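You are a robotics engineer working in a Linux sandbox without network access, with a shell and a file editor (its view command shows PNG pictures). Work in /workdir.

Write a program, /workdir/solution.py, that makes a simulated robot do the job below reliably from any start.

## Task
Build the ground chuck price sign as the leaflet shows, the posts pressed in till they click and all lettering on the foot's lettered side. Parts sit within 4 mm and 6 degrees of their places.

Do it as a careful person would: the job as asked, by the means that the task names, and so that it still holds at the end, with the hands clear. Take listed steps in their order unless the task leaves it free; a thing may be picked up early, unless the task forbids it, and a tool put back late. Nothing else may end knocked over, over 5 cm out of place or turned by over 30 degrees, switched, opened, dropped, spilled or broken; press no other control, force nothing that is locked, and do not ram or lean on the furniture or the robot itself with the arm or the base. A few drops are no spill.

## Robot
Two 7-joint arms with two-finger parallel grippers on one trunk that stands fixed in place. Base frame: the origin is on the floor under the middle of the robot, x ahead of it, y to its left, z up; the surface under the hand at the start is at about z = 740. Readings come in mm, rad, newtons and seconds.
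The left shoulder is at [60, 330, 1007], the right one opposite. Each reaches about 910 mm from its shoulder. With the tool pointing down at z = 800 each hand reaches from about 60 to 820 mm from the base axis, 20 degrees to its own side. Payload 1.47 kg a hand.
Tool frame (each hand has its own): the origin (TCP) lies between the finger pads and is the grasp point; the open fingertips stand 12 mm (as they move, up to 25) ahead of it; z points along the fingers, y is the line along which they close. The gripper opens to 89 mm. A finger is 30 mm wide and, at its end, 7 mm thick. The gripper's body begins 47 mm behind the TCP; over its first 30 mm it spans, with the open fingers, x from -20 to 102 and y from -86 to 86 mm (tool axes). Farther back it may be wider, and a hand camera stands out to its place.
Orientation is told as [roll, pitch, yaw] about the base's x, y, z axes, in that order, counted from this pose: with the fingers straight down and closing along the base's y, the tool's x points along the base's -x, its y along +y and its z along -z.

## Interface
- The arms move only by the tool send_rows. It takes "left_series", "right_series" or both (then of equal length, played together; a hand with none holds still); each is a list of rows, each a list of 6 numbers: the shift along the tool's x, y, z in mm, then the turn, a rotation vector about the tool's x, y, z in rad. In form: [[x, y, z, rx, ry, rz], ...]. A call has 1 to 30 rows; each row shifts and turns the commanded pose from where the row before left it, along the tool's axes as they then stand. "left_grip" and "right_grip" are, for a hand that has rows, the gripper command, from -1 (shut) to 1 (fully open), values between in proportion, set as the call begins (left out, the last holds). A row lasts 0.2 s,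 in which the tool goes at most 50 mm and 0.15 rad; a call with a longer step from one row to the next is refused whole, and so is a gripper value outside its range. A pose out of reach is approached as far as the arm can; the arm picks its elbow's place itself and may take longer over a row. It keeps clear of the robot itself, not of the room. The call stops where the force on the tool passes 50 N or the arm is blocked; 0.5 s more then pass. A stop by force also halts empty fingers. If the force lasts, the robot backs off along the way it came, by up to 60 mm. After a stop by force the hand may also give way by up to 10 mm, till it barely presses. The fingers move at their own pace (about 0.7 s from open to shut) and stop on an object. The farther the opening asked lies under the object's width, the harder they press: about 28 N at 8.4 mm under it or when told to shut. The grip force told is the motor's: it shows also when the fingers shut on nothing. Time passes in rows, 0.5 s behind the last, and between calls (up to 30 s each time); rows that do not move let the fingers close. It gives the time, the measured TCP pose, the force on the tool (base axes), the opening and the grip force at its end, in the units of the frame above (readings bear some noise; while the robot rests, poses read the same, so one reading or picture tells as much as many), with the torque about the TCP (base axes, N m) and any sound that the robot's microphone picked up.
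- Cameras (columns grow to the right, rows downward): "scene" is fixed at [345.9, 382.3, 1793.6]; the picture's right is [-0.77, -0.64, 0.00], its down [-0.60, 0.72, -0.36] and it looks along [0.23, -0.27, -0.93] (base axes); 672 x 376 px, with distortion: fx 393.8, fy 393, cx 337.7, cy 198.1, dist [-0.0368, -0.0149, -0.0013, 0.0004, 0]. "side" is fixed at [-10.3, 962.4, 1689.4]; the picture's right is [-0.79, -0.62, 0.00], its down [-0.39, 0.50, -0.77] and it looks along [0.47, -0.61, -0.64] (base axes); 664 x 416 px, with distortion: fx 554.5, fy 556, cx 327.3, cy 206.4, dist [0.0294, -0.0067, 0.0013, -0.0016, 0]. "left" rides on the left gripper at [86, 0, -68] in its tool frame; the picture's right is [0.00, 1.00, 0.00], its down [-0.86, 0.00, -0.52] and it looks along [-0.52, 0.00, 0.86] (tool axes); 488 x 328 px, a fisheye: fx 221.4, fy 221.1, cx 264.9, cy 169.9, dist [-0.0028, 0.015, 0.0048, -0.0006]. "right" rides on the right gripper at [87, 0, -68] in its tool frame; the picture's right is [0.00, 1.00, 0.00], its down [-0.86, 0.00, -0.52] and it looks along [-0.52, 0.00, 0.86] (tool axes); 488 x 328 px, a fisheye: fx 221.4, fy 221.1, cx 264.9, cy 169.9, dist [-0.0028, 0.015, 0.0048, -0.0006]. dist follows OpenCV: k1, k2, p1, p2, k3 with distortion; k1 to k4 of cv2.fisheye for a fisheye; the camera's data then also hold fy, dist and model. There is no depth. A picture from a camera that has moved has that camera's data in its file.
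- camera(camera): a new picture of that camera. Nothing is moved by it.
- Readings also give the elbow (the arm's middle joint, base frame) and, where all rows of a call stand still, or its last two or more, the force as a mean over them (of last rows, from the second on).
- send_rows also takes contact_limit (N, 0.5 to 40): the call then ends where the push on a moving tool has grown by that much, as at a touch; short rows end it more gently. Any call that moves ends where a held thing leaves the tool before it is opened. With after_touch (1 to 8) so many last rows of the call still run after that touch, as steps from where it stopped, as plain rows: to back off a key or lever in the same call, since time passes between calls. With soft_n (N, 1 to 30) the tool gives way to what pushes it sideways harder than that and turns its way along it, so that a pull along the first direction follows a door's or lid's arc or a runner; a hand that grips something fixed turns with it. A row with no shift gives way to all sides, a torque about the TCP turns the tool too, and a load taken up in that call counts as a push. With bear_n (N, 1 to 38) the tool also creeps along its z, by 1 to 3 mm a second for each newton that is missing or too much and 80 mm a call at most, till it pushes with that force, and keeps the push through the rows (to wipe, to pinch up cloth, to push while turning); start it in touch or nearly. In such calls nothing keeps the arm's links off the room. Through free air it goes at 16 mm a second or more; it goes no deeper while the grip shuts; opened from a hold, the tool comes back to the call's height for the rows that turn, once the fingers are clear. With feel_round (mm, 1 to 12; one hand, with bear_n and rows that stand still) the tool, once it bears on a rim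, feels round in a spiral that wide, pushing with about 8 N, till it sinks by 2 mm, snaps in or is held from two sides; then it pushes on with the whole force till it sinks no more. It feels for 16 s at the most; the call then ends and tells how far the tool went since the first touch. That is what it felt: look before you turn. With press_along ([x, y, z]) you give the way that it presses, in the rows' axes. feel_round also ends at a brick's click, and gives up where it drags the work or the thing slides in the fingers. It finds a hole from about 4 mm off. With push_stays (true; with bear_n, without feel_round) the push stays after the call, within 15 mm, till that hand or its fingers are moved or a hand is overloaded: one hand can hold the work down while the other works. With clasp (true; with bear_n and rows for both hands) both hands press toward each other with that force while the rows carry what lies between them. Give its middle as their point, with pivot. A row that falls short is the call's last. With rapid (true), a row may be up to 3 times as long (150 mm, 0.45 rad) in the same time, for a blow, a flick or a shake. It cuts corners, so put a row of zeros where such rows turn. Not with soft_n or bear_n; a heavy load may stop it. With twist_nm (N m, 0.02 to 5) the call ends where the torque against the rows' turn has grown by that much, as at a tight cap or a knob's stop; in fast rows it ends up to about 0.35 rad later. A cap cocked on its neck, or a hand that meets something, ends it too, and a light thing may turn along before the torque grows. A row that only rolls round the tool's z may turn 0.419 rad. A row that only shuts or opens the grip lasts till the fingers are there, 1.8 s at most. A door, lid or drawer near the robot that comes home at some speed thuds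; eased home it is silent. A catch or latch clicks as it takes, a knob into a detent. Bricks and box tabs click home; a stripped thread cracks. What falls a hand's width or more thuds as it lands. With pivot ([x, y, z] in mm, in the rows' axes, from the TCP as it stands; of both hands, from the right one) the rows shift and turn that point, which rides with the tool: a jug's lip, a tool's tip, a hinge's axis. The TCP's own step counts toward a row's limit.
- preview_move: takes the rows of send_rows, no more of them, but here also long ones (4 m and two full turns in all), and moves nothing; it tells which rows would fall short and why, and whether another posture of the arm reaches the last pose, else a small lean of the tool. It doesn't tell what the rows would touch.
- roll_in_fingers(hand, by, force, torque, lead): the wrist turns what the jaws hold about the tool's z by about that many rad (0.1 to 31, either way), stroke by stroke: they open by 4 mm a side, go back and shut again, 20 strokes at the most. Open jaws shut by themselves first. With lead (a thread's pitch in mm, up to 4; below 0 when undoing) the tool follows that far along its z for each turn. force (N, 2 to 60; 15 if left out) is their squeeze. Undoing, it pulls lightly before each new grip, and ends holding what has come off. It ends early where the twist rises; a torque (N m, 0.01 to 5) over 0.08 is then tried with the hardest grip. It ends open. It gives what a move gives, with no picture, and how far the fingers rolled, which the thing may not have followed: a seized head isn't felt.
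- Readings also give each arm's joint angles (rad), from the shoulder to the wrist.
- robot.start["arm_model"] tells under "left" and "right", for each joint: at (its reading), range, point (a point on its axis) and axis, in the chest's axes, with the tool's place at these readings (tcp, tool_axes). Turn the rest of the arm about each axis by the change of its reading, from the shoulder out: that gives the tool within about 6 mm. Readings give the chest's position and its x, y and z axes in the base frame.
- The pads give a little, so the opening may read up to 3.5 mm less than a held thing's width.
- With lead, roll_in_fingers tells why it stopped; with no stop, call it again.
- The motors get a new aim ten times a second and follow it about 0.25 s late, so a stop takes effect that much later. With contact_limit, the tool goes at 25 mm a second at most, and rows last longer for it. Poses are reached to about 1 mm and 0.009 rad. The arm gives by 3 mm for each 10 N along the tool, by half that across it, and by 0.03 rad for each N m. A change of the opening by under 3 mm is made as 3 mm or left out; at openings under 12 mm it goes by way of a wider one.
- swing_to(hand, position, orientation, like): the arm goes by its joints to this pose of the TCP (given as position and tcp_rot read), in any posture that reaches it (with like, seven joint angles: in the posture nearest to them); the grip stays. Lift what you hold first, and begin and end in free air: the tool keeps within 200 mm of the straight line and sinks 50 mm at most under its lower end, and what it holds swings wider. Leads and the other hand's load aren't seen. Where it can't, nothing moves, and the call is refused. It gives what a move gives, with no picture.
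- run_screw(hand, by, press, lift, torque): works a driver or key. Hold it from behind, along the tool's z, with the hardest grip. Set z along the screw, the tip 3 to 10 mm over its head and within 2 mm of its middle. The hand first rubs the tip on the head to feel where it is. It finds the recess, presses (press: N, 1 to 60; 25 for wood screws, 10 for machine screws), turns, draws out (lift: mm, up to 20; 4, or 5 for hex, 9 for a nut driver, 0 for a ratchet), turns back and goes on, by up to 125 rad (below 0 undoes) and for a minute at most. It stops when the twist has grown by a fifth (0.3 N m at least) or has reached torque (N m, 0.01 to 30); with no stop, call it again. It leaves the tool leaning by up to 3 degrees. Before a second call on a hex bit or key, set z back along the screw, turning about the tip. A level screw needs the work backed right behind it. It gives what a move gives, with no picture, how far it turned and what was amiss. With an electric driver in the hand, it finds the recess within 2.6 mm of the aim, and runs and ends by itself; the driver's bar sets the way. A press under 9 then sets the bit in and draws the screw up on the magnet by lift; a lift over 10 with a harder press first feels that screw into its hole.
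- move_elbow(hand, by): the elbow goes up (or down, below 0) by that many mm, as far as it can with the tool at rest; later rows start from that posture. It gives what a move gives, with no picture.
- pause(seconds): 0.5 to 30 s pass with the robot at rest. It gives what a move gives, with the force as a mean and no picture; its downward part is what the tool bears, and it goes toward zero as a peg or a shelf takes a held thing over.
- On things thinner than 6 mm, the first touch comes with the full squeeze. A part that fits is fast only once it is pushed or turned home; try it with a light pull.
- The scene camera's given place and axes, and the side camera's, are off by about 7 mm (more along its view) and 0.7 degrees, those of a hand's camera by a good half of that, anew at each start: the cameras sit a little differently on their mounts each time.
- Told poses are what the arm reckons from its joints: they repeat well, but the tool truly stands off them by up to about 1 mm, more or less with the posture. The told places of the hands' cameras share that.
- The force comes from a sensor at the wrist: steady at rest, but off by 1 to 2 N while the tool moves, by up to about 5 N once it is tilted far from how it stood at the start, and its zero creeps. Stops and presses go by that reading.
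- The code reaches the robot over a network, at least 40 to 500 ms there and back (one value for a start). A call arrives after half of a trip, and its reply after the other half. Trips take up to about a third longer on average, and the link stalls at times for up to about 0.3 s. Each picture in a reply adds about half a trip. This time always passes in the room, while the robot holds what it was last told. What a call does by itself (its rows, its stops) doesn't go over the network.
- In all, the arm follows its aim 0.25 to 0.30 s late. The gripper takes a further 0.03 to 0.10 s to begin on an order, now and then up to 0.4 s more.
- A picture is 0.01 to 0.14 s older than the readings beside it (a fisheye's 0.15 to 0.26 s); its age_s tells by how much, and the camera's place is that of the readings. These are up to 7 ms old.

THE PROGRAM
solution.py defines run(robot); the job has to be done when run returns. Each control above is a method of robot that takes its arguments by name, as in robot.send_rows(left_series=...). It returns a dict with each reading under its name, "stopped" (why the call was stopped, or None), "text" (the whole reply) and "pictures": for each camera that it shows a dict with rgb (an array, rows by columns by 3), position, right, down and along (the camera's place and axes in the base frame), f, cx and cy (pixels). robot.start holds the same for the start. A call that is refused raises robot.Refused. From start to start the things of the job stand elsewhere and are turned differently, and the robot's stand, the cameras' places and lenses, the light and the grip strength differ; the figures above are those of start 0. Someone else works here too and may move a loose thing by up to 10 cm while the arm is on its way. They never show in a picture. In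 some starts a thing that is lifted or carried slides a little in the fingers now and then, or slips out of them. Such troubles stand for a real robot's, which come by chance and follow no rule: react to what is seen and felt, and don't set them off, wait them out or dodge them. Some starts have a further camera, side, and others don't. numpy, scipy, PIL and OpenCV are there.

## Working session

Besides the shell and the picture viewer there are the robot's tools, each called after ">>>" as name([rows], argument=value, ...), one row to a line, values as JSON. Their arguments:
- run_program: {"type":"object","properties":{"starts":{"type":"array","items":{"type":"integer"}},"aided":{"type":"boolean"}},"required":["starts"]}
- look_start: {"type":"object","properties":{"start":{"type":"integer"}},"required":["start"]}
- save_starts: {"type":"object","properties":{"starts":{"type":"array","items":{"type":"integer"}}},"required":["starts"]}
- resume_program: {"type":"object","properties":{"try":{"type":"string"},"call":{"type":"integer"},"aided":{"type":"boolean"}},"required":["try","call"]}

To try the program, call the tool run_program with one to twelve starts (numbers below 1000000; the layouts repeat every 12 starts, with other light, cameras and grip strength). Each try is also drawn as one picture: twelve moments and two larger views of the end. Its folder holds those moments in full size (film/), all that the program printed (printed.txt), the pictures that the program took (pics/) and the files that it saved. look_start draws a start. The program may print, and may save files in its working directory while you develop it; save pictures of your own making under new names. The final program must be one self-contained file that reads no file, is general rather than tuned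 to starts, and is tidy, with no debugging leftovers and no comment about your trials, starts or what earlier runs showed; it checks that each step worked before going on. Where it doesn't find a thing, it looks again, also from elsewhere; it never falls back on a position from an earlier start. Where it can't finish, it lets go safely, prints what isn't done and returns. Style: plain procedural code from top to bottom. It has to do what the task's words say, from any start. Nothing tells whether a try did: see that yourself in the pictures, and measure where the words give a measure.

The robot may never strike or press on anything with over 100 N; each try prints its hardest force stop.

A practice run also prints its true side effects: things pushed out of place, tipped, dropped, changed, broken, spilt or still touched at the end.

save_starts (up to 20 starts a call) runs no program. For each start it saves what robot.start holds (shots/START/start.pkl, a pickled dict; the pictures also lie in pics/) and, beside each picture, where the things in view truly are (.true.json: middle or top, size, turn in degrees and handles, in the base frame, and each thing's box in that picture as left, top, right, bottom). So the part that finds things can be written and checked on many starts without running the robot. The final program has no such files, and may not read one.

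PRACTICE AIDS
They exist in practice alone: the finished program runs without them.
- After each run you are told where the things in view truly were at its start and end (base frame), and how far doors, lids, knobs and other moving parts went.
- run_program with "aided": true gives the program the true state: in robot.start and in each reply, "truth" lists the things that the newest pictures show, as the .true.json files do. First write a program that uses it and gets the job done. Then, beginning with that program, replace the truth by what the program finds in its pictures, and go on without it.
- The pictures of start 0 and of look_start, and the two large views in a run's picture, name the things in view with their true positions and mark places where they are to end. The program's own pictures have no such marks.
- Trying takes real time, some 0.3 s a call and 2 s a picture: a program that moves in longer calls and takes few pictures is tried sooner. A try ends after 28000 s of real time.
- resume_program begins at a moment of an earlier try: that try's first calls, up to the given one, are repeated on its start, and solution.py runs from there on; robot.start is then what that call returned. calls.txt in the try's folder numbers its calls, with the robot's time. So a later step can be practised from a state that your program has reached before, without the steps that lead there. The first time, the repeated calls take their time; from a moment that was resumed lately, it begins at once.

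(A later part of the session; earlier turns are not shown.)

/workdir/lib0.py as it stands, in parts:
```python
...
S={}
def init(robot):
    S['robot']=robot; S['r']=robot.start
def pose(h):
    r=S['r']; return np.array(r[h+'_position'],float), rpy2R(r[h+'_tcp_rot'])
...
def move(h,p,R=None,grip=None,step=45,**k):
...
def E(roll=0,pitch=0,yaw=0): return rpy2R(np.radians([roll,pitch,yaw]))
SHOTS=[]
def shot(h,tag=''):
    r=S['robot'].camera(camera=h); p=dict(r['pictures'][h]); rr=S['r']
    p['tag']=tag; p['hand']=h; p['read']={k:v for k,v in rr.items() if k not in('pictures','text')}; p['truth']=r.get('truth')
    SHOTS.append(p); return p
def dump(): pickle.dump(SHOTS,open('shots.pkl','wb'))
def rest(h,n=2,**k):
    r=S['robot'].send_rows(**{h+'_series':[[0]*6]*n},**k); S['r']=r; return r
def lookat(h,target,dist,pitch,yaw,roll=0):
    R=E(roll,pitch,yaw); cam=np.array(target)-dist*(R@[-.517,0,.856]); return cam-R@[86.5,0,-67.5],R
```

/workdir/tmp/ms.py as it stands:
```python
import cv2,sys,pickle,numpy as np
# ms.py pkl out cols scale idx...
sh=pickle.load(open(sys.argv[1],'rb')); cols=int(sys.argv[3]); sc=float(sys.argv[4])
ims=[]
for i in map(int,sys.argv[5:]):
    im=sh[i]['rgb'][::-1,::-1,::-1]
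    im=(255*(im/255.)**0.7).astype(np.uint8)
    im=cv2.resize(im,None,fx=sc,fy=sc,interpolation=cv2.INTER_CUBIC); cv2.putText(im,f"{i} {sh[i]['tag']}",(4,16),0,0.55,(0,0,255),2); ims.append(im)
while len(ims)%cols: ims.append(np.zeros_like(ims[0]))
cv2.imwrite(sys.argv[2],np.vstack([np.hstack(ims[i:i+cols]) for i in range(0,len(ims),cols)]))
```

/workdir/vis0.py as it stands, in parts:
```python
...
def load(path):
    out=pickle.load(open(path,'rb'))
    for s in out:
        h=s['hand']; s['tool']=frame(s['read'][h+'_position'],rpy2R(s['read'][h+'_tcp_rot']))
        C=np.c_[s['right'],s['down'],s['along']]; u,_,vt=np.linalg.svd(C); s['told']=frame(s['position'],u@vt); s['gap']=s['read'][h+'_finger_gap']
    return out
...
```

```bash
cd /workdir; cat >> lib0.py <<'E'
def info(h,tag=''):
    r=S['r']; print(tag,r[h+'_position'],r[h+'_tcp_rot'],'F',r[h+'_contact_force'],'gap',r[h+'_finger_gap'],r[h+'_grip_force'],'stop',r['stopped'],[l for l in r['text'].split('\n') if not l.startswith(('left_','right_','time_s','chest','left joints','right joints'))])
def grip(h,mm):
    r=rest(h,1,**{h+'_grip':float(np.clip(mm/44.4-1,-1,1))}); return r
def view(h,t,d,pi,ya,tag,roll=0,zs=940):
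    p,R=lookat(h,t,d,pi,ya,roll)
    p0,_=pose(h)
    if p0[2]<zs: move(h,[p0[0],p0[1],zs])
    move(h,[p[0],p[1],max(p[2],zs)],R)
    r=move(h,p,R); shot(h,tag)
    if np.linalg.norm(pose(h)[0]-p)>4: info(h,'short '+tag)
E
cat > solution.py <<'E'
import sys,os
sys.path.insert(0,'/workdir')
from lib0 import *
def run(robot):
    init(robot); L,Rr='left','right'
    move(Rr,[400,-300,1000])
    view(L,[660,290,760],230,0,0,'parts'); view(L,[660,290,760],160,10,0,'parts');view(L,[660,290,760],170,10,45,'parts');view(L,[660,290,760],170,10,90,'parts')
    view(L,[660,220,760],140,10,90,'parts'); view(L,[660,290,760],200,-5,180,'parts',zs=950); view(L,[700,100,780],200,-10,120,'parts')
    view(L,[608,50,770],200,0,90,'foot'); view(L,[608,115,776],120,20,90,'foot'); view(L,[608,115,776],120,20,0,'foot')
    view(L,[724,78,780],160,-30,-20,'flag')
    # bar
    R=E(0,0,88); move(L,[700,313,940],R); grip(L,55); move(L,[730,350,820],R); move(L,[730,350,768],R,contact_limit=8); info(L,'bar down'); grip(L,0); info(L,'bar grip'); shot(L,'bar held')
    move(L,[730,350,850]); move(L,[560,200,960],E(0,0,90)); move(L,[520,60,960],E(-70,0,0)@E(0,0,0).T@E(0,0,0)@Rot.from_rotvec([0,0,-np.pi/2]).as_matrix()); info(L,'bar show')
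    p,R=pose(L)
    c=p+R@[37,0,28]
    for d,pi,t in((260,-60,c),(150,-60,c+R@[100,0,0])):
        q,Q=lookat(Rr,t,d,pi,0); Q=E(0,0,0); 
    dump()
E
cat > solution.py <<'E'
import sys,os
sys.path.insert(0,'/workdir')
from lib0 import *
def run(robot):
    init(robot); L,Rr='left','right'
    move(Rr,[400,-300,1000])
    view(L,[660,290,760],230,0,0,'parts'); view(L,[660,290,760],160,10,0,'parts');view(L,[660,290,760],170,10,45,'parts');view(L,[660,290,760],170,10,90,'parts')
    view(L,[660,220,760],140,10,90,'parts'); view(L,[660,290,760],200,-5,180,'parts',zs=950); view(L,[700,100,780],200,-10,120,'parts')
    view(L,[608,50,770],200,0,90,'foot'); view(L,[608,115,776],120,20,90,'foot'); view(L,[608,115,776],120,20,0,'foot')
    view(L,[724,78,780],160,-30,-20,'flag')
    # bar: lift and turn its underside toward the right hand
    R=E(0,0,88); move(L,[700,313,940],R); grip(L,55); move(L,[730,313,820],R); move(L,[730,313,768],R,contact_limit=8); info(L,'bar down'); grip(L,0); info(L,'bar grip'); shot(L,'bar held')
    move(L,[730,313,850]); move(L,[520,200,960],E(0,0,90)); move(L,[500,80,960],E(-75,0,0)@Rot.from_rotvec([0,0,0.]).as_matrix()); info(L,'bar show')
    view(Rr,[500,55,955],250,-50,90-0,'bar under',zs=900) if 0 else None
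    for y,x in((-100,500),(-50,580)):
        move(Rr,[x,y,950],E(75,0,0)); info(Rr,'look'); shot(Rr,'bar under')
    move(Rr,[450,-250,1000],E())
    move(L,[520,200,960],E(0,0,88)); move(L,[730,313,850]); move(L,[730,313,767],contact_limit=4); info(L,'bar back'); grip(L,55); move(L,[720,313,900])
    # flag
    R=E(0,0,68)@Rot.from_rotvec([0,-.4,0]).as_matrix(); print(R[:,2])
    if R[1,2]>0: R=E(0,0,68)@Rot.from_rotvec([0,.4,0]).as_matrix()
    grip(L,40); move(L,[724,78,860],R); move(L,[724,78,806],R,contact_limit=8); info(L,'flag down'); grip(L,0); info(L,'flag grip'); shot(L,'flag held')
    move(L,[724,78,870]); move(L,[500,80,950],E(0,0,0)); info(L,'flag show'); shot(L,'flag held')
    move(Rr,[500,-60,930],E(65,0,0)); info(Rr,'look'); shot(Rr,'flag')
    move(L,[500,80,950],E(0,0,90)); shot(Rr,'flag');move(L,[500,80,950],E(0,0,180)); shot(Rr,'flag')
    move(Rr,[450,-250,1000],E())
    move(L,[500,80,950],E(0,0,90)); move(L,[724,78,870],R); move(L,[724,78,806],R,contact_limit=4); info(L,'flag back'); grip(L,40); move(L,[700,100,900]); move(L,[450,300,1000],E()); grip(L,89)
    # post
    R=E(0,-45,-4); grip(Rr,44); t=np.array([720,-252,892.]); move(Rr,t-70*R[:,2],R); shot(Rr,'post'); move(Rr,t,R,contact_limit=8); info(Rr,'post down'); grip(Rr,0); info(Rr,'post grip'); shot(Rr,'post held')
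    move(Rr,t+[0,0,60],contact_limit=30); info(Rr,'post up'); shot(Rr,'post held')
    move(Rr,[500,-60,1000],E(0,-45,0)); shot(Rr,'post held')
    move(L,[500,70,900],E(-65,0,0)); info(L,'look'); shot(L,'post side'); move(L,[500,40,850],E(-65,0,0)); shot(L,'post side')
    move(L,[450,300,1000],E())
    move(Rr,[608,-115,945]); shot(Rr,'post hover')
    move(Rr,[608,-115,880],contact_limit=5); info(Rr,'post in'); shot(Rr,'post in')
    for f in (5,10,15,20,25,30,38):
        rest(Rr,6,bear_n=f); info(Rr,f'bear {f}')
    shot(Rr,'post in')
    grip(Rr,60); p,R=pose(Rr); move(Rr,p-60*R[:,2]); shot(Rr,'post done'); info(Rr)
    dump()
E
```

```text
(no output)
```

>>> run_program(starts=[4], aided=true)

```text
start 4: the program ran to its end; ended at 221 s after 115 calls; force stops 0; side effects: none; picture: runs/005_start4/film.png
truly, at the start (base frame, mm): price rail middle [652.0, 280.0, 751.0], turned -94.0 degrees; dollar tile middle [426.0, -289.0, 746.0], turned 7.0 degrees; figure three tile middle [588.0, -310.0, 772.0], turned 51.0 degrees; point tile middle [566.0, -520.0, 746.0], turned 126.0 degrees; figure nine tile middle [849.0, -278.0, 746.0], turned -128.0 degrees; figure eight tile middle [330.0, -70.0, 746.0], turned -44.0 degrees; ground chuck panel middle [583.0, 282.0, 774.0], turned -87.0 degrees; cross bar middle [730.0, 313.0, 755.0], turned -92.0 degrees; offer flag middle [724.0, 78.0, 777.0], turned -112.0 degrees; grooved post middle [720.0, -252.0, 828.0], turned -94.0 degrees; grooved post middle [716.0, -312.0, 828.0], turned -94.0 degrees; ground round panel middle [508.0, 330.0, 774.0], turned -90.0 degrees; panel holder middle [508.0, 330.0, 748.0], turned -90.0 degrees; panel holder middle [583.0, 282.0, 748.0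], turned -87.0 degrees; figure six tile middle [528.0, -426.0, 780.0], turned -90.0 degrees; sign foot middle [608.0, 0.0, 758.0], turned -90.0 degrees
truly, at the end (base frame, mm): price rail middle [652.0, 280.0, 751.0], turned -94.0 degrees; dollar tile middle [426.0, -289.0, 746.0], turned 7.0 degrees; figure three tile middle [588.0, -310.0, 772.0], turned 51.0 degrees; point tile middle [566.0, -520.0, 746.0], turned 126.0 degrees; figure nine tile middle [849.0, -278.0, 746.0], turned -128.0 degrees; figure eight tile middle [330.0, -70.0, 746.0], turned -44.0 degrees; ground chuck panel middle [583.0, 282.0, 774.0], turned -87.0 degrees; cross bar middle [730.0, 313.0, 755.0], turned -92.0 degrees; offer flag middle [453.0, 85.0, 768.0], turned 4.0 degrees; grooved post middle [608.0, -115.0, 836.0], turned -90.0 degrees; grooved post middle [716.0, -312.0, 828.0], turned -94.0 degrees; sign foot middle [608.0, 0.0, 758.0], turned -90.0 degrees; figure seven tile middle [633.0, -298.0, 781.0], turned -90.0 degrees; ground round panel middle [508.0, 330.0, 774.0], turned -90.0 degrees; figure four tile middle [528.0, -298.0, 781.0], turned -90.0 degrees; panel holder middle [508.0, 330.0, 748.0], turned -90.0 degrees
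30.1, 313.7, 767.2] [0.0, 0.004, 1.531] F [0.2, 0.2, -0.9] gap 26.9 27.9 stop None []
[ 0.14587868  0.3610624  -0.92106099]
flag down [724.6, 79.6, 806.4] [0.0, 0.396, 1.194] F [0.4, 0.2, 0.2] gap 39.8 0.1 stop None []
flag grip [724.6, 79.5, 806.8] [0.0, 0.398, 1.193] F [0.6, 0.0, 0.2] gap 5.9 26.8 stop None []
flag show [501.2, 79.6, 950.2] [-0.005, 0.002, 0.0] F [0.2, -0.4, -0.3] gap 5.9 27.1 stop None []
look [499.6, -59.2, 930.5] [1.134, -0.002, 0.002] F [0.9, -0.2, 0.7] gap 88.9 0.0 stop None []
stopped stopped in row 12 (left hand): the held thing left the tool; the commanded pose is now the measured one
flag back [724.8, 77.7, 806.8] [0.0, 0.402, 1.188] F [0.6, 0.0, 0.0] gap 0.0 22.9 stop None []
post down [720.6, -252.0, 891.7] [-0.003, -0.791, -0.07] F [0.0, 0.1, 0.4] gap 44.5 0.1 stop None []
post grip [720.4, -252.4, 891.8] [0.005, -0.784, -0.078] F [-0.1, 0.0, 0.3] gap 24.2 28.2 stop None []
post up [719.7, -252.3, 952.9] [0.003, -0.784, -0.077] F [0.5, -0.2, -1.1] gap 24.2 28.1 stop None []
look [500.5, 70.1, 900.3] [-1.135, 0.005, 0.007] F [0.3, -0.2, 0.2] gap 88.9 0.1 stop None []
stopped stopped in row 2 (right hand): the force on the tool changed by as much as was asked; the commanded pose now lies on the row's line, as far along as the tool got
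post in [608.0, -115.2, 899.1] [0.0, -0.787, 0.005] F [0.8, 0.3, 0.2] gap 24.2 28.0 stop stopped in row 2 (right hand): the force on the tool changed by as much as was asked; the commanded pose now lies on the row's line, as far along as the tool got ["stopped in row 2 (right hand): the force on the tool changed by as much as was asked; the commanded pose now lies on the row's line, as far along as the tool got"]
bear 5 [609.6, -115.0, 899.2] [0.0, -0.783, 0.005] F [-0.9, 0.1, 4.8] gap 24.2 27.8 stop None []
bear 10 [611.9, -115.3, 898.7] [0.002, -0.786, 0.002] F [-6.9, 0.7, 10.3] gap 24.2 27.7 stop None []
bear 15 [611.9, -115.4, 898.6] [0.002, -0.786, 0.002] F [-9.4, 1.1, 12.4] gap 24.2 27.3 stop None []
bear 20 [612.0, -115.4, 898.6] [0.002, -0.786, 0.002] F [-12.4, 0.1, 14.5] gap 24.2 28.0 stop None []
bear 25 [613.5, -115.2, 899.1] [0.002, -0.784, 0.002] F [-14.4, 0.2, 18.7] gap 24.2 28.1 stop None []
bear 30 [617.9, -115.3, 899.1] [-0.002, -0.791, 0.003] F [-14.2, 0.4, 23.0] gap 24.2 28.5 stop None []
bear 38 [626.6, -115.2, 892.3] [0.002, -0.789, 0.0] F [-14.2, 0.4, 25.1] gap 23.8 27.5 stop None []
 [586.3, -115.2, 920.3] [-0.005, -0.789, 0.005] F [0.5, -0.1, 0.9] gap 60.1 0.0 stop None []
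```

```bash
cd /workdir; head -12 runs/005_start4/printed.txt | cut -c1-200; python - <<'E'
import pickle
print([(i,s['tag']) for i,s in enumerate(pickle.load(open('runs/005_start4/shots.pkl','rb')))])
E
python tmp/ms.py runs/005_start4/shots.pkl tmp/a.png 3 1.35 1 3 4 5 6 8 11 12 13 14 15 16;  python tmp/ms.py runs/005_start4/shots.pkl tmp/b.png 3 1.35 17 18 19 20 21 23 24 25 27
```

```text
short parts [702.9, 154.0, 935.4] [-0.012, -0.141, 2.493] F [0.0, 0.7, -0.2] gap 88.9 0.1 stop None ['left hand out of reach, approached as far as the arm can: row 1 (row 1: the arm is stretched; shor
bar down [729.8, 313.8, 767.2] [-0.005, 0.004, 1.536] F [0.8, -0.8, 0.2] gap 55.0 0.0 stop None []
bar grip [729.8, 314.0, 767.2] [-0.003, 0.004, 1.538] F [0.5, 0.0, -0.2] gap 26.9 28.2 stop None []
bar show [500.4, 79.4, 959.9] [-1.309, 0.002, -0.002] F [0.6, -0.2, -1.2] gap 26.9 28.3 stop None []
look [501.3, -100.2, 950.4] [1.311, -0.002, 0.002] F [1.2, 0.3, -0.4] gap 88.9 0.1 stop None []
look [579.8, -49.8, 949.0] [1.311, -0.002, 0.0] F [0.4, 0.6, 0.6] gap 88.9 0.0 stop None []
bar back [730.1, 313.7, 767.2] [0.0, 0.004, 1.531] F [0.2, 0.2, -0.9] gap 26.9 27.9 stop None []
[ 0.14587868  0.3610624  -0.92106099]
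flag down [724.6, 79.6, 806.4] [0.0, 0.396, 1.194] F [0.4, 0.2, 0.2] gap 39.8 0.1 stop None []
flag grip [724.6, 79.5, 806.8] [0.0, 0.398, 1.193] F [0.6, 0.0, 0.2] gap 5.9 26.8 stop None []
flag show [501.2, 79.6, 950.2] [-0.005, 0.002, 0.0] F [0.2, -0.4, -0.3] gap 5.9 27.1 stop None []
look [499.6, -59.2, 930.5] [1.134, -0.002, 0.002] F [0.9, -0.2, 0.7] gap 88.9 0.0 stop None []
[(0, 'parts'), (1, 'parts'), (2, 'parts'), (3, 'parts'), (4, 'parts'), (5, 'parts'), (6, 'parts'), (7, 'foot'), (8, 'foot'), (9, 'foot'), (10, 'flag'), (11, 'bar held'), (12, 'bar under'), (13, 'bar under'), (14, 'flag held'), (15, 'flag held'), (16, 'flag'), (17, 'flag'), (18, 'flag'), (19, 'post'), (20, 'post held'), (21, 'post held'), (22, 'post held'), (23, 'post side'), (24, 'post side'), (25, 'post hover'), (26, 'post in'), (27, 'post in'), (28, 'post done')]
```

View /workdir/tmp/a.png

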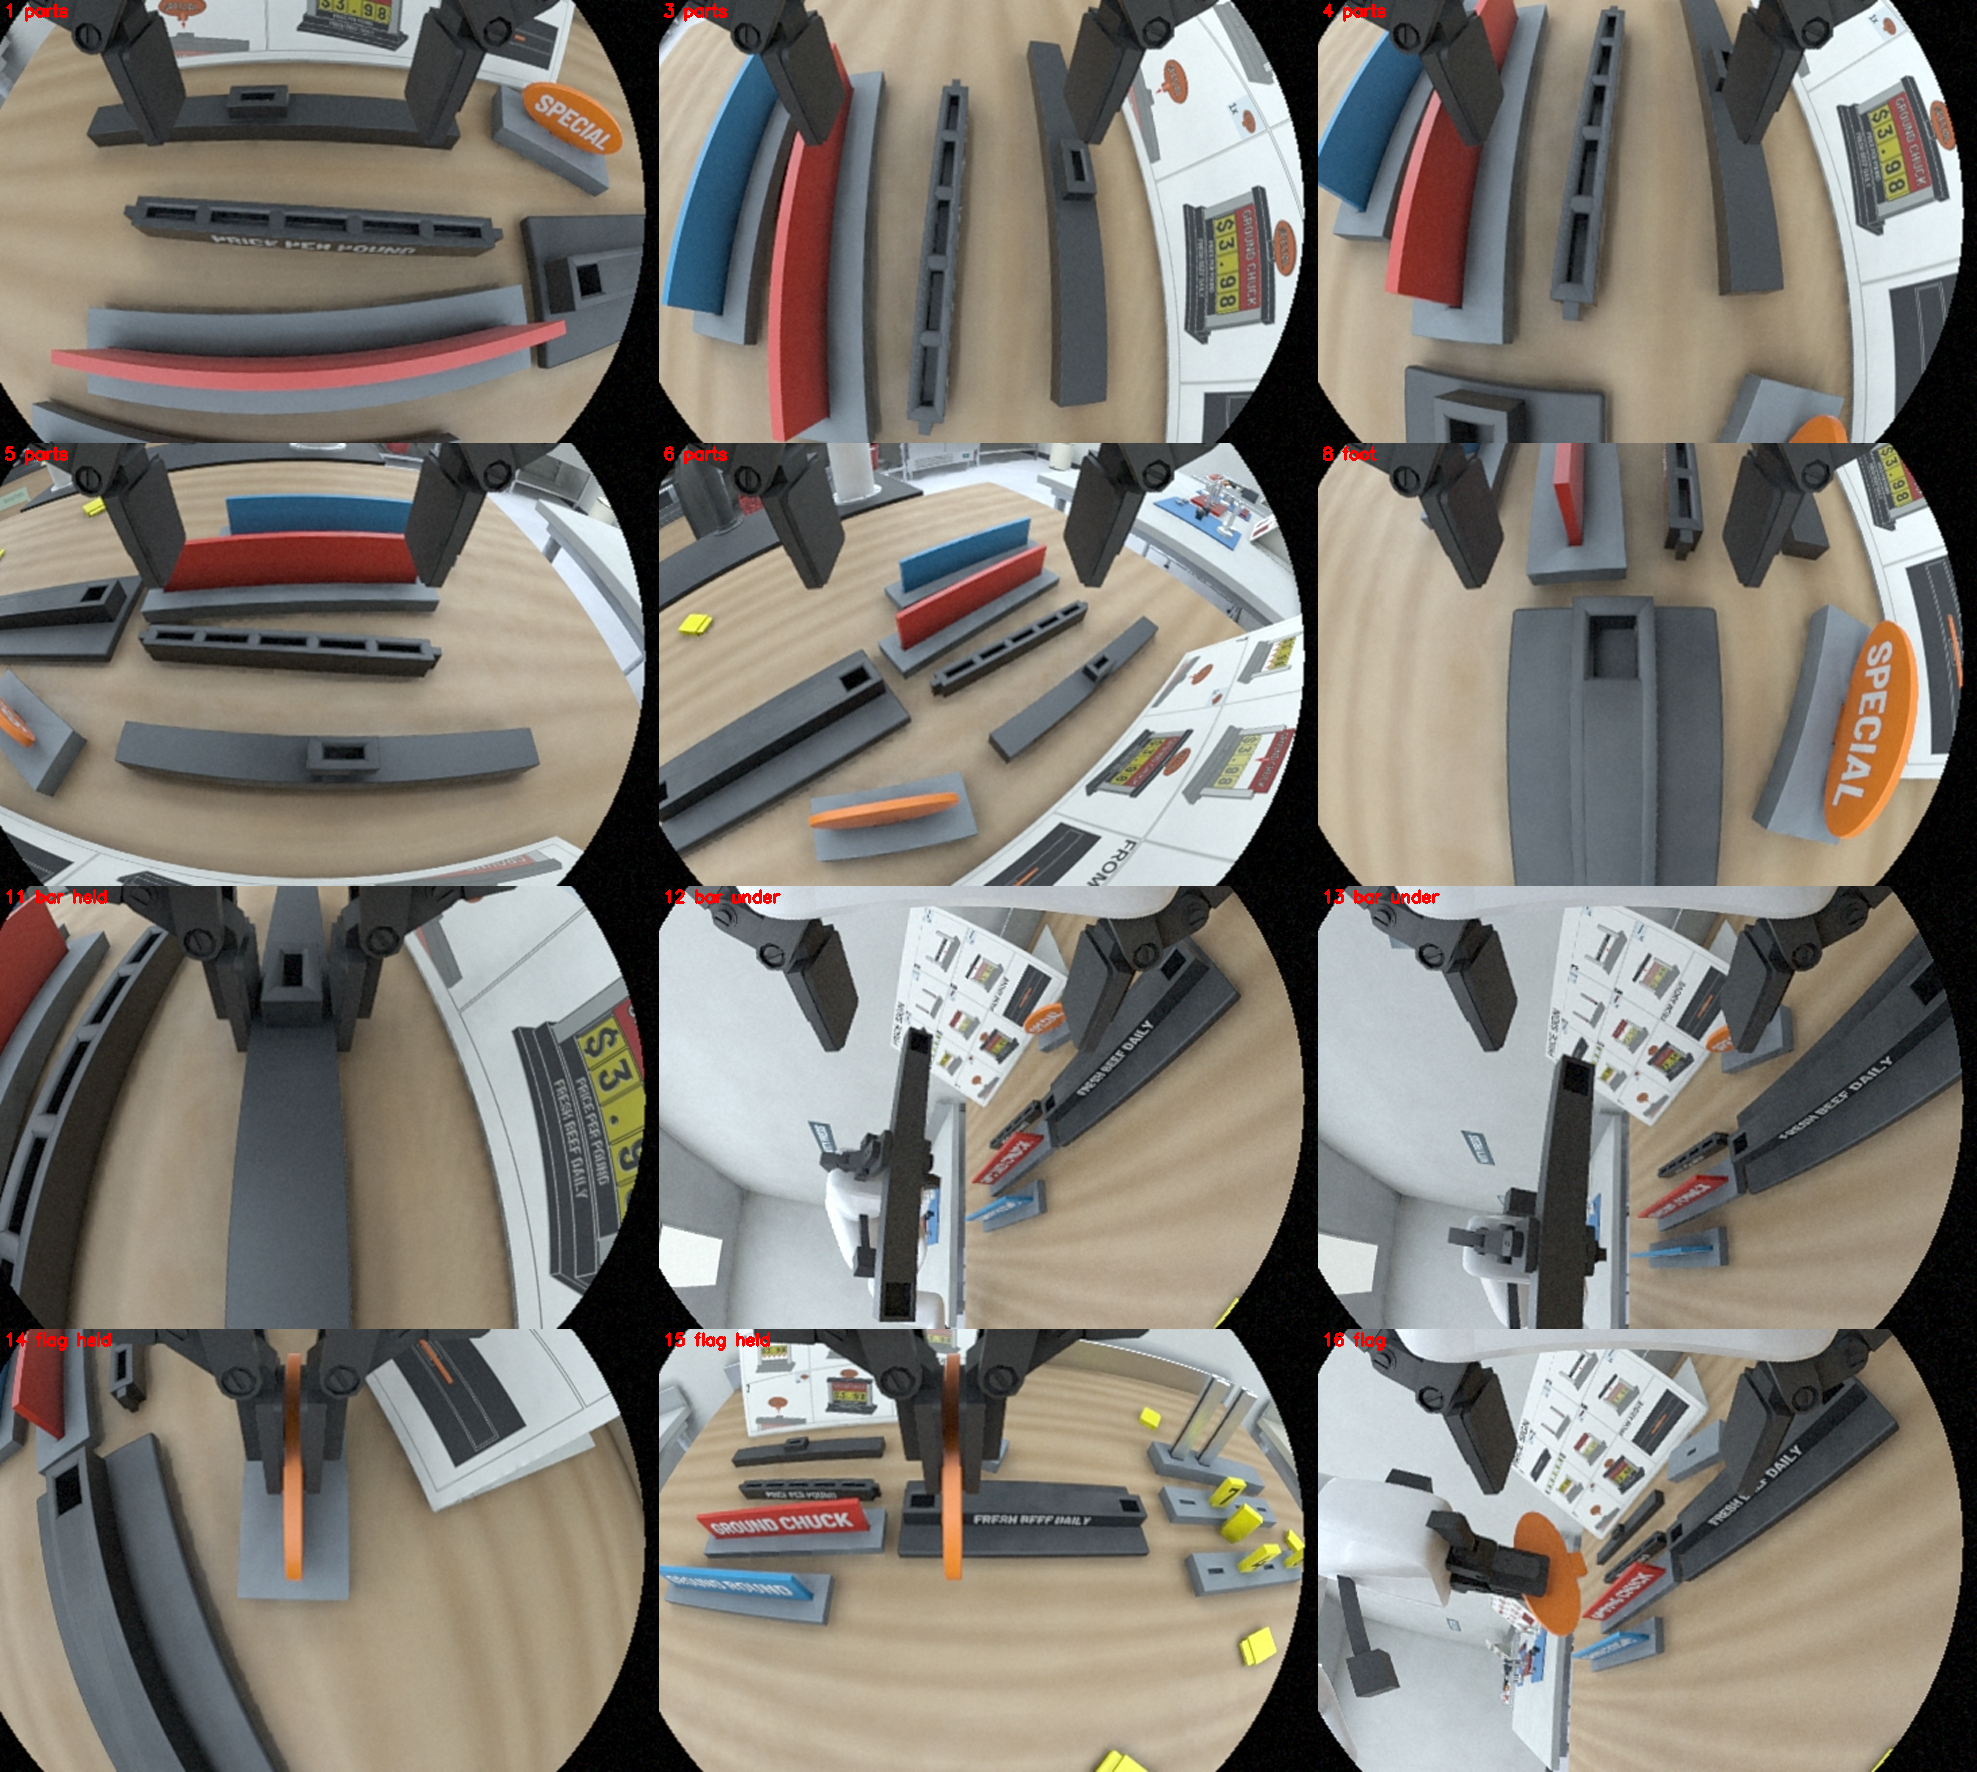

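View /workdir/tmp/b.png

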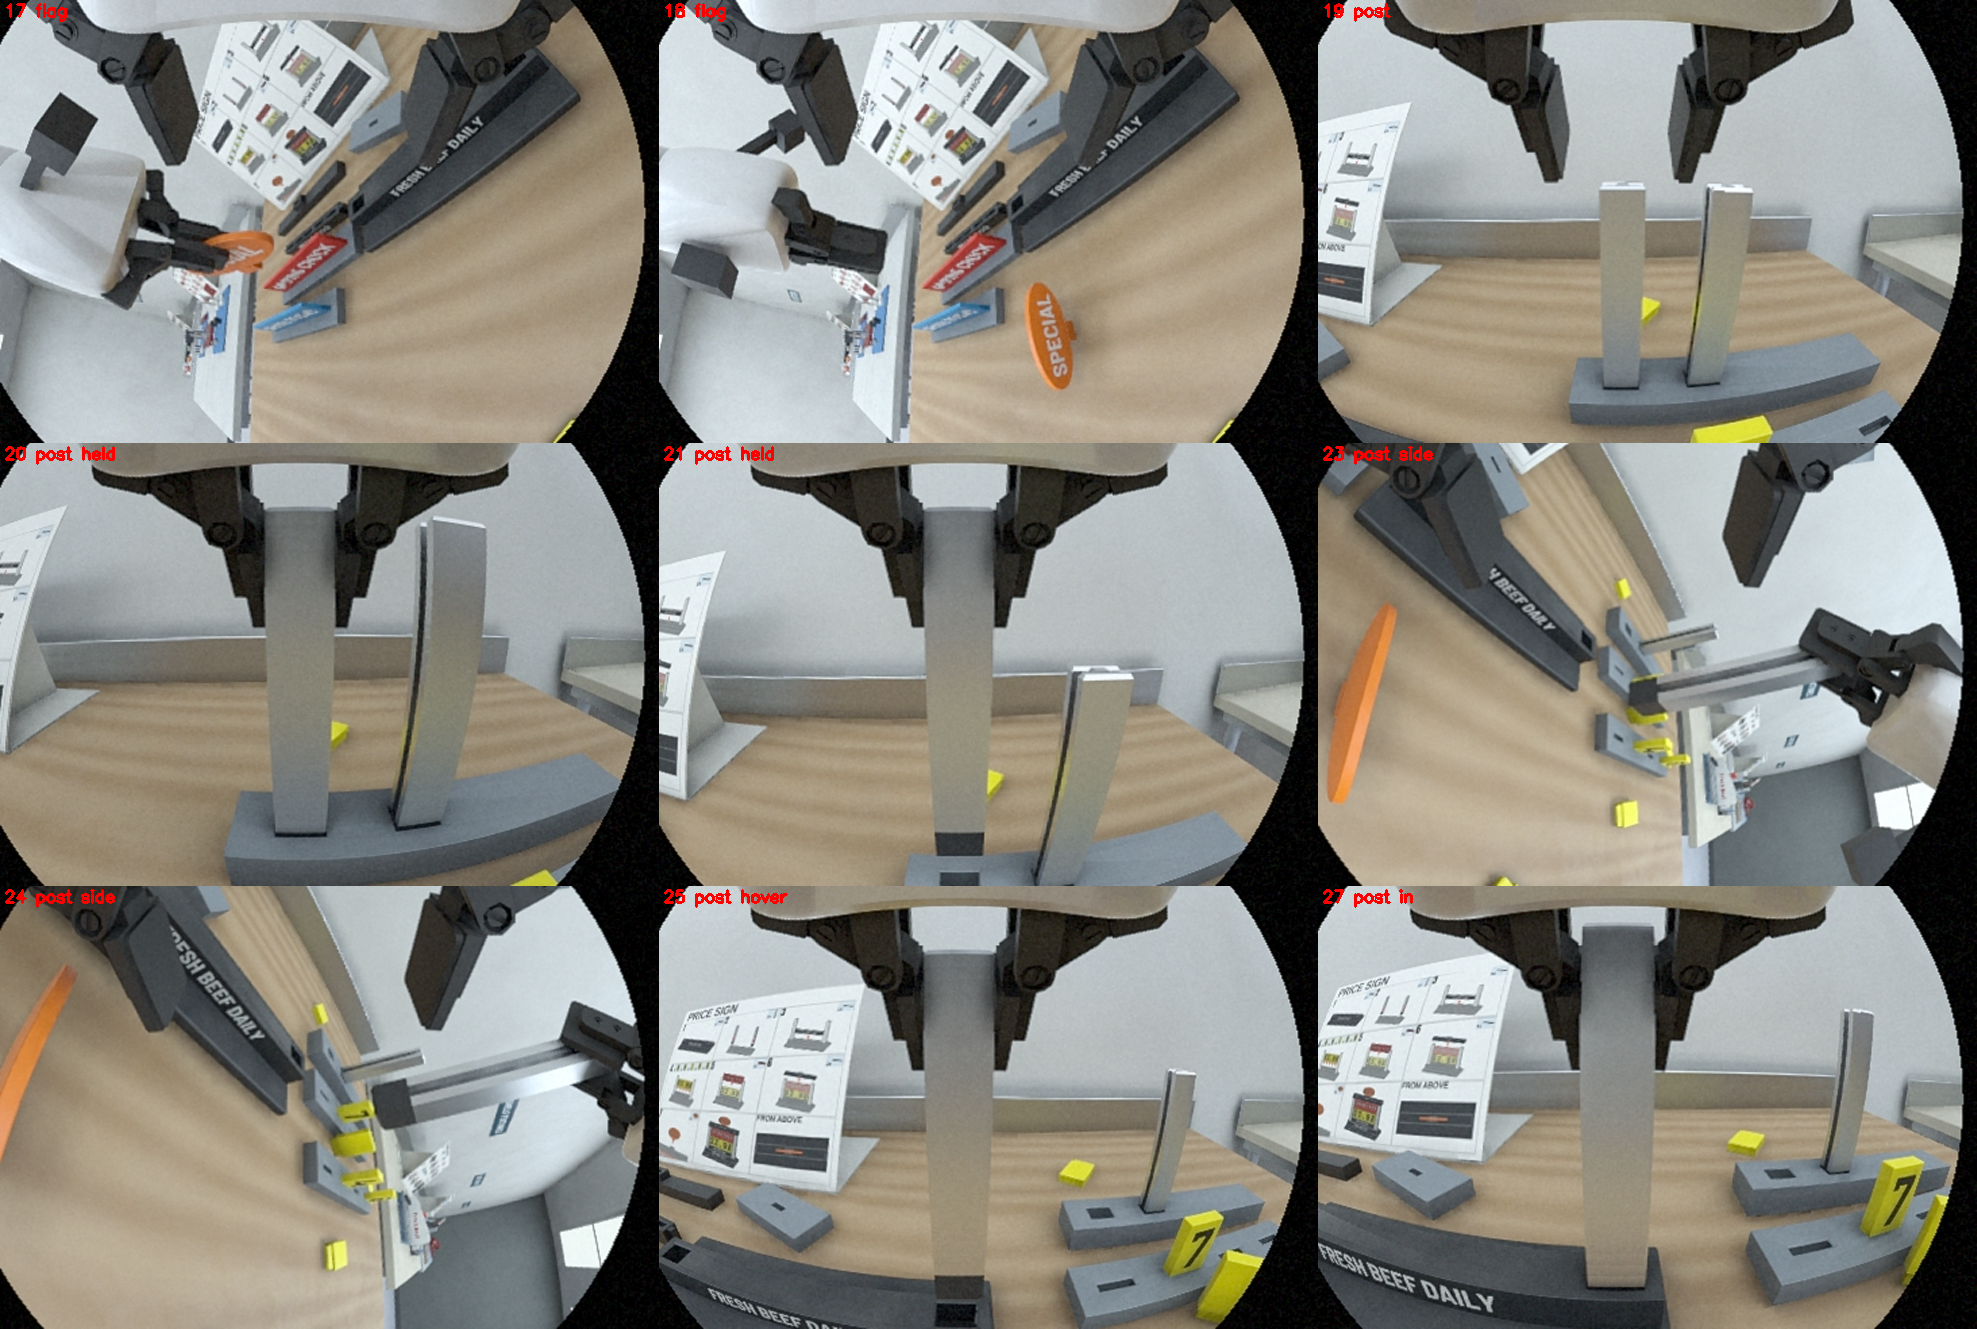

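```bash
cd /workdir; tail -18 runs/005_start4/calls.txt; cat > solution.py <<'E'
import sys,os
sys.path.insert(0,'/workdir')
from lib0 import *
def run(robot):
    init(robot); L,Rr='left','right'
    info(Rr)
    p,R=pose(Rr); d=[float(x) for x in R.T@[0,0,-1]]
    for f in (5,10,15,20,25,30,35,38):
        r=rest(Rr,6,bear_n=f,press_along=d); info(Rr,f'bear {f}')
    print(r['text'])
    shot(Rr,'post in')
    p,R=pose(Rr); move(Rr,p+[0,0,6],contact_limit=8); info(Rr,'pull')
    grip(Rr,60); p,R=pose(Rr); move(Rr,p-60*R[:,2]); shot(Rr,'post done'); info(Rr)
    print([t for t in SHOTS[-1]['truth'] if 'post' in t['name']])
    dump()
E
```

```text
98 190.9 s send_rows
99 191.4 s camera
100 194.5 s send_rows
101 196.0 s send_rows
102 196.5 s camera
103 199.8 s send_rows
104 200.3 s camera
105 202.7 s send_rows
106 204.9 s send_rows
107 207.1 s send_rows
108 209.2 s send_rows
109 211.5 s send_rows
110 213.7 s send_rows
111 215.9 s send_rows
112 216.3 s camera
113 219.2 s send_rows
114 220.6 s send_rows
115 221.0 s camera
```

>>> resume_program(try="005_start4", call=103, aided=true)

```text
start 4: the program ran to its end; ended at 223 s after 13 calls; force stops 0; side effects: none; picture: runs/006_start4/film.png
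truly, at the start (base frame, mm): price rail middle [652.0, 280.0, 751.0], turned -94.0 degrees; dollar tile middle [426.0, -289.0, 746.0], turned 7.0 degrees; figure three tile middle [588.0, -310.0, 772.0], turned 51.0 degrees; point tile middle [566.0, -520.0, 746.0], turned 126.0 degrees; figure nine tile middle [849.0, -278.0, 746.0], turned -128.0 degrees; figure eight tile middle [330.0, -70.0, 746.0], turned -44.0 degrees; ground chuck panel middle [583.0, 282.0, 774.0], turned -87.0 degrees; cross bar middle [730.0, 313.0, 755.0], turned -92.0 degrees; offer flag middle [724.0, 78.0, 777.0], turned -112.0 degrees; grooved post middle [720.0, -252.0, 828.0], turned -94.0 degrees; grooved post middle [716.0, -312.0, 828.0], turned -94.0 degrees; ground round panel middle [508.0, 330.0, 774.0], turned -90.0 degrees; panel holder middle [508.0, 330.0, 748.0], turned -90.0 degrees; panel holder middle [583.0, 282.0, 748.0], turned -87.0 degrees; figure six tile middle [528.0, -426.0, 780.0], turned -90.0 degrees; sign foot middle [608.0, 0.0, 758.0], turned -90.0 degrees
truly, at the end (base frame, mm): price rail middle [652.0, 280.0, 751.0], turned -94.0 degrees; dollar tile middle [426.0, -289.0, 746.0], turned 7.0 degrees; figure three tile middle [588.0, -310.0, 772.0], turned 51.0 degrees; point tile middle [566.0, -520.0, 746.0], turned 126.0 degrees; figure nine tile middle [849.0, -278.0, 746.0], turned -128.0 degrees; figure eight tile middle [330.0, -70.0, 746.0], turned -44.0 degrees; ground chuck panel middle [583.0, 282.0, 774.0], turned -87.0 degrees; cross bar middle [730.0, 313.0, 755.0], turned -92.0 degrees; offer flag middle [453.0, 85.0, 768.0], turned 4.0 degrees; grooved post middle [608.0, -115.0, 835.0], turned -90.0 degrees; grooved post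 middle [716.0, -312.0, 828.0], turned -94.0 degrees; sign foot middle [608.0, 0.0, 758.0], turned -90.0 degrees; figure four tile middle [528.0, -298.0, 781.0], turned -90.0 degrees; figure seven tile middle [633.0, -298.0, 781.0], turned -90.0 degrees; ground round panel middle [508.0, 330.0, 774.0], turned -90.0 degrees; panel holder middle [508.0, 330.0, 748.0], turned -90.0 degrees
789, 0.005] F [-0.7, 0.8, 8.4] gap 24.2 27.7 stop None []
bear 15 [608.5, -115.0, 898.9] [0.0, -0.796, 0.003] F [-0.2, 0.8, 14.0] gap 24.2 28.4 stop None []
bear 20 [608.3, -114.8, 897.4] [-0.002, -0.801, 0.003] F [-3.9, 1.1, 17.6] gap 24.2 28.2 stop None ['heard: snap']
bear 25 [608.3, -114.9, 897.4] [0.0, -0.801, 0.002] F [-6.1, 1.2, 22.7] gap 24.2 28.0 stop None []
bear 30 [608.8, -114.7, 895.0] [0.0, -0.807, 0.002] F [-6.9, 1.5, 27.6] gap 24.2 28.5 stop None []
bear 35 [610.0, -114.6, 883.1] [0.002, -0.81, 0.002] F [-1.1, 1.5, 25.0] gap 24.2 28.4 stop None []
bear 38 [610.7, -114.7, 863.8] [0.0, -0.808, 0.0] F [-1.4, 1.5, 24.4] gap 24.2 28.4 stop None []
time_s: 217.2
left_position: [450.7, 300.9, 1000.0]
left_tcp_rot: [-0.002, 0.002, -0.007]
left_contact_force: [0.3, 0.2, 0.2]
left_mean force: [0.35, 0.1, 0.37]
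left_ft_torque: [-0.01, 0.05, 0.01]
left_finger_gap: 88.9
left_grip_force: 0.0
left_joint angles: [1.374, -0.67, -1.042, 2.197, -0.578, 1.365, -2.571]
left_elbow: [73.1, 497.1, 1253.2]
right_position: [610.7, -114.7, 863.8]
right_tcp_rot: [0.0, -0.808, 0.0]
right_contact_force: [-1.4, 1.5, 24.4]
right_mean force: [-1.41, 1.54, 24.88]
right_ft_torque: [0.04, -0.08, -0.04]
right_finger_gap: 24.2
right_grip_force: 28.4
right_joint angles: [-1.464, -0.984, 1.937, 2.107, 1.808, 0.25, 2.384]
right_elbow: [82.0, -72.1, 1153.9]
right joints allow a turn about the tool's z of: [2.269, -5.76]
chest position: [-0.5, 0.1, 1007.0]
chest axes: [[1.0, 0.0, 0.0005], [0.0, 1.0, -0.0001], [-0.0005, 0.0001, 1.0]]
stopped stopped in row 1 (right hand): the force on the tool changed by as much as was asked; the commanded pose now lies on the row's line, as far along as the tool got
pull [611.0, -114.6, 863.8] [-0.002, -0.798, 0.002] F [1.6, 0.0, 0.5] gap 24.2 28.3 stop stopped in row 1 (right hand): the force on the tool changed by as much as was asked; the commanded pose now lies on the row's line, as far along as the tool got ["stopped in row 1 (right hand): the force on the tool changed by as much as was asked; the commanded pose now lies on the row's line, as far along as the tool got"]
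 [566.0, -115.6, 897.6] [-0.003, -0.786, 0.004] F [0.0, 0.0, 0.3] gap 60.5 0.1 stop None []
[{'name': 'grooved post', 'centre': [608.0, -115.0, 835.0], 'size': [24.0, 18.0, 161.0], 'yaw': -90.0, 'tilt': 0, 'foot_top_z': [754.0, 915.0]}, {'name': 'grooved post', 'centre': [716.0, -312.0, 828.0], 'size': [24.0, 18.0, 161.0], 'yaw': -94.0, 'tilt': 0, 'foot_top_z': [748.0, 909.0]}]
```

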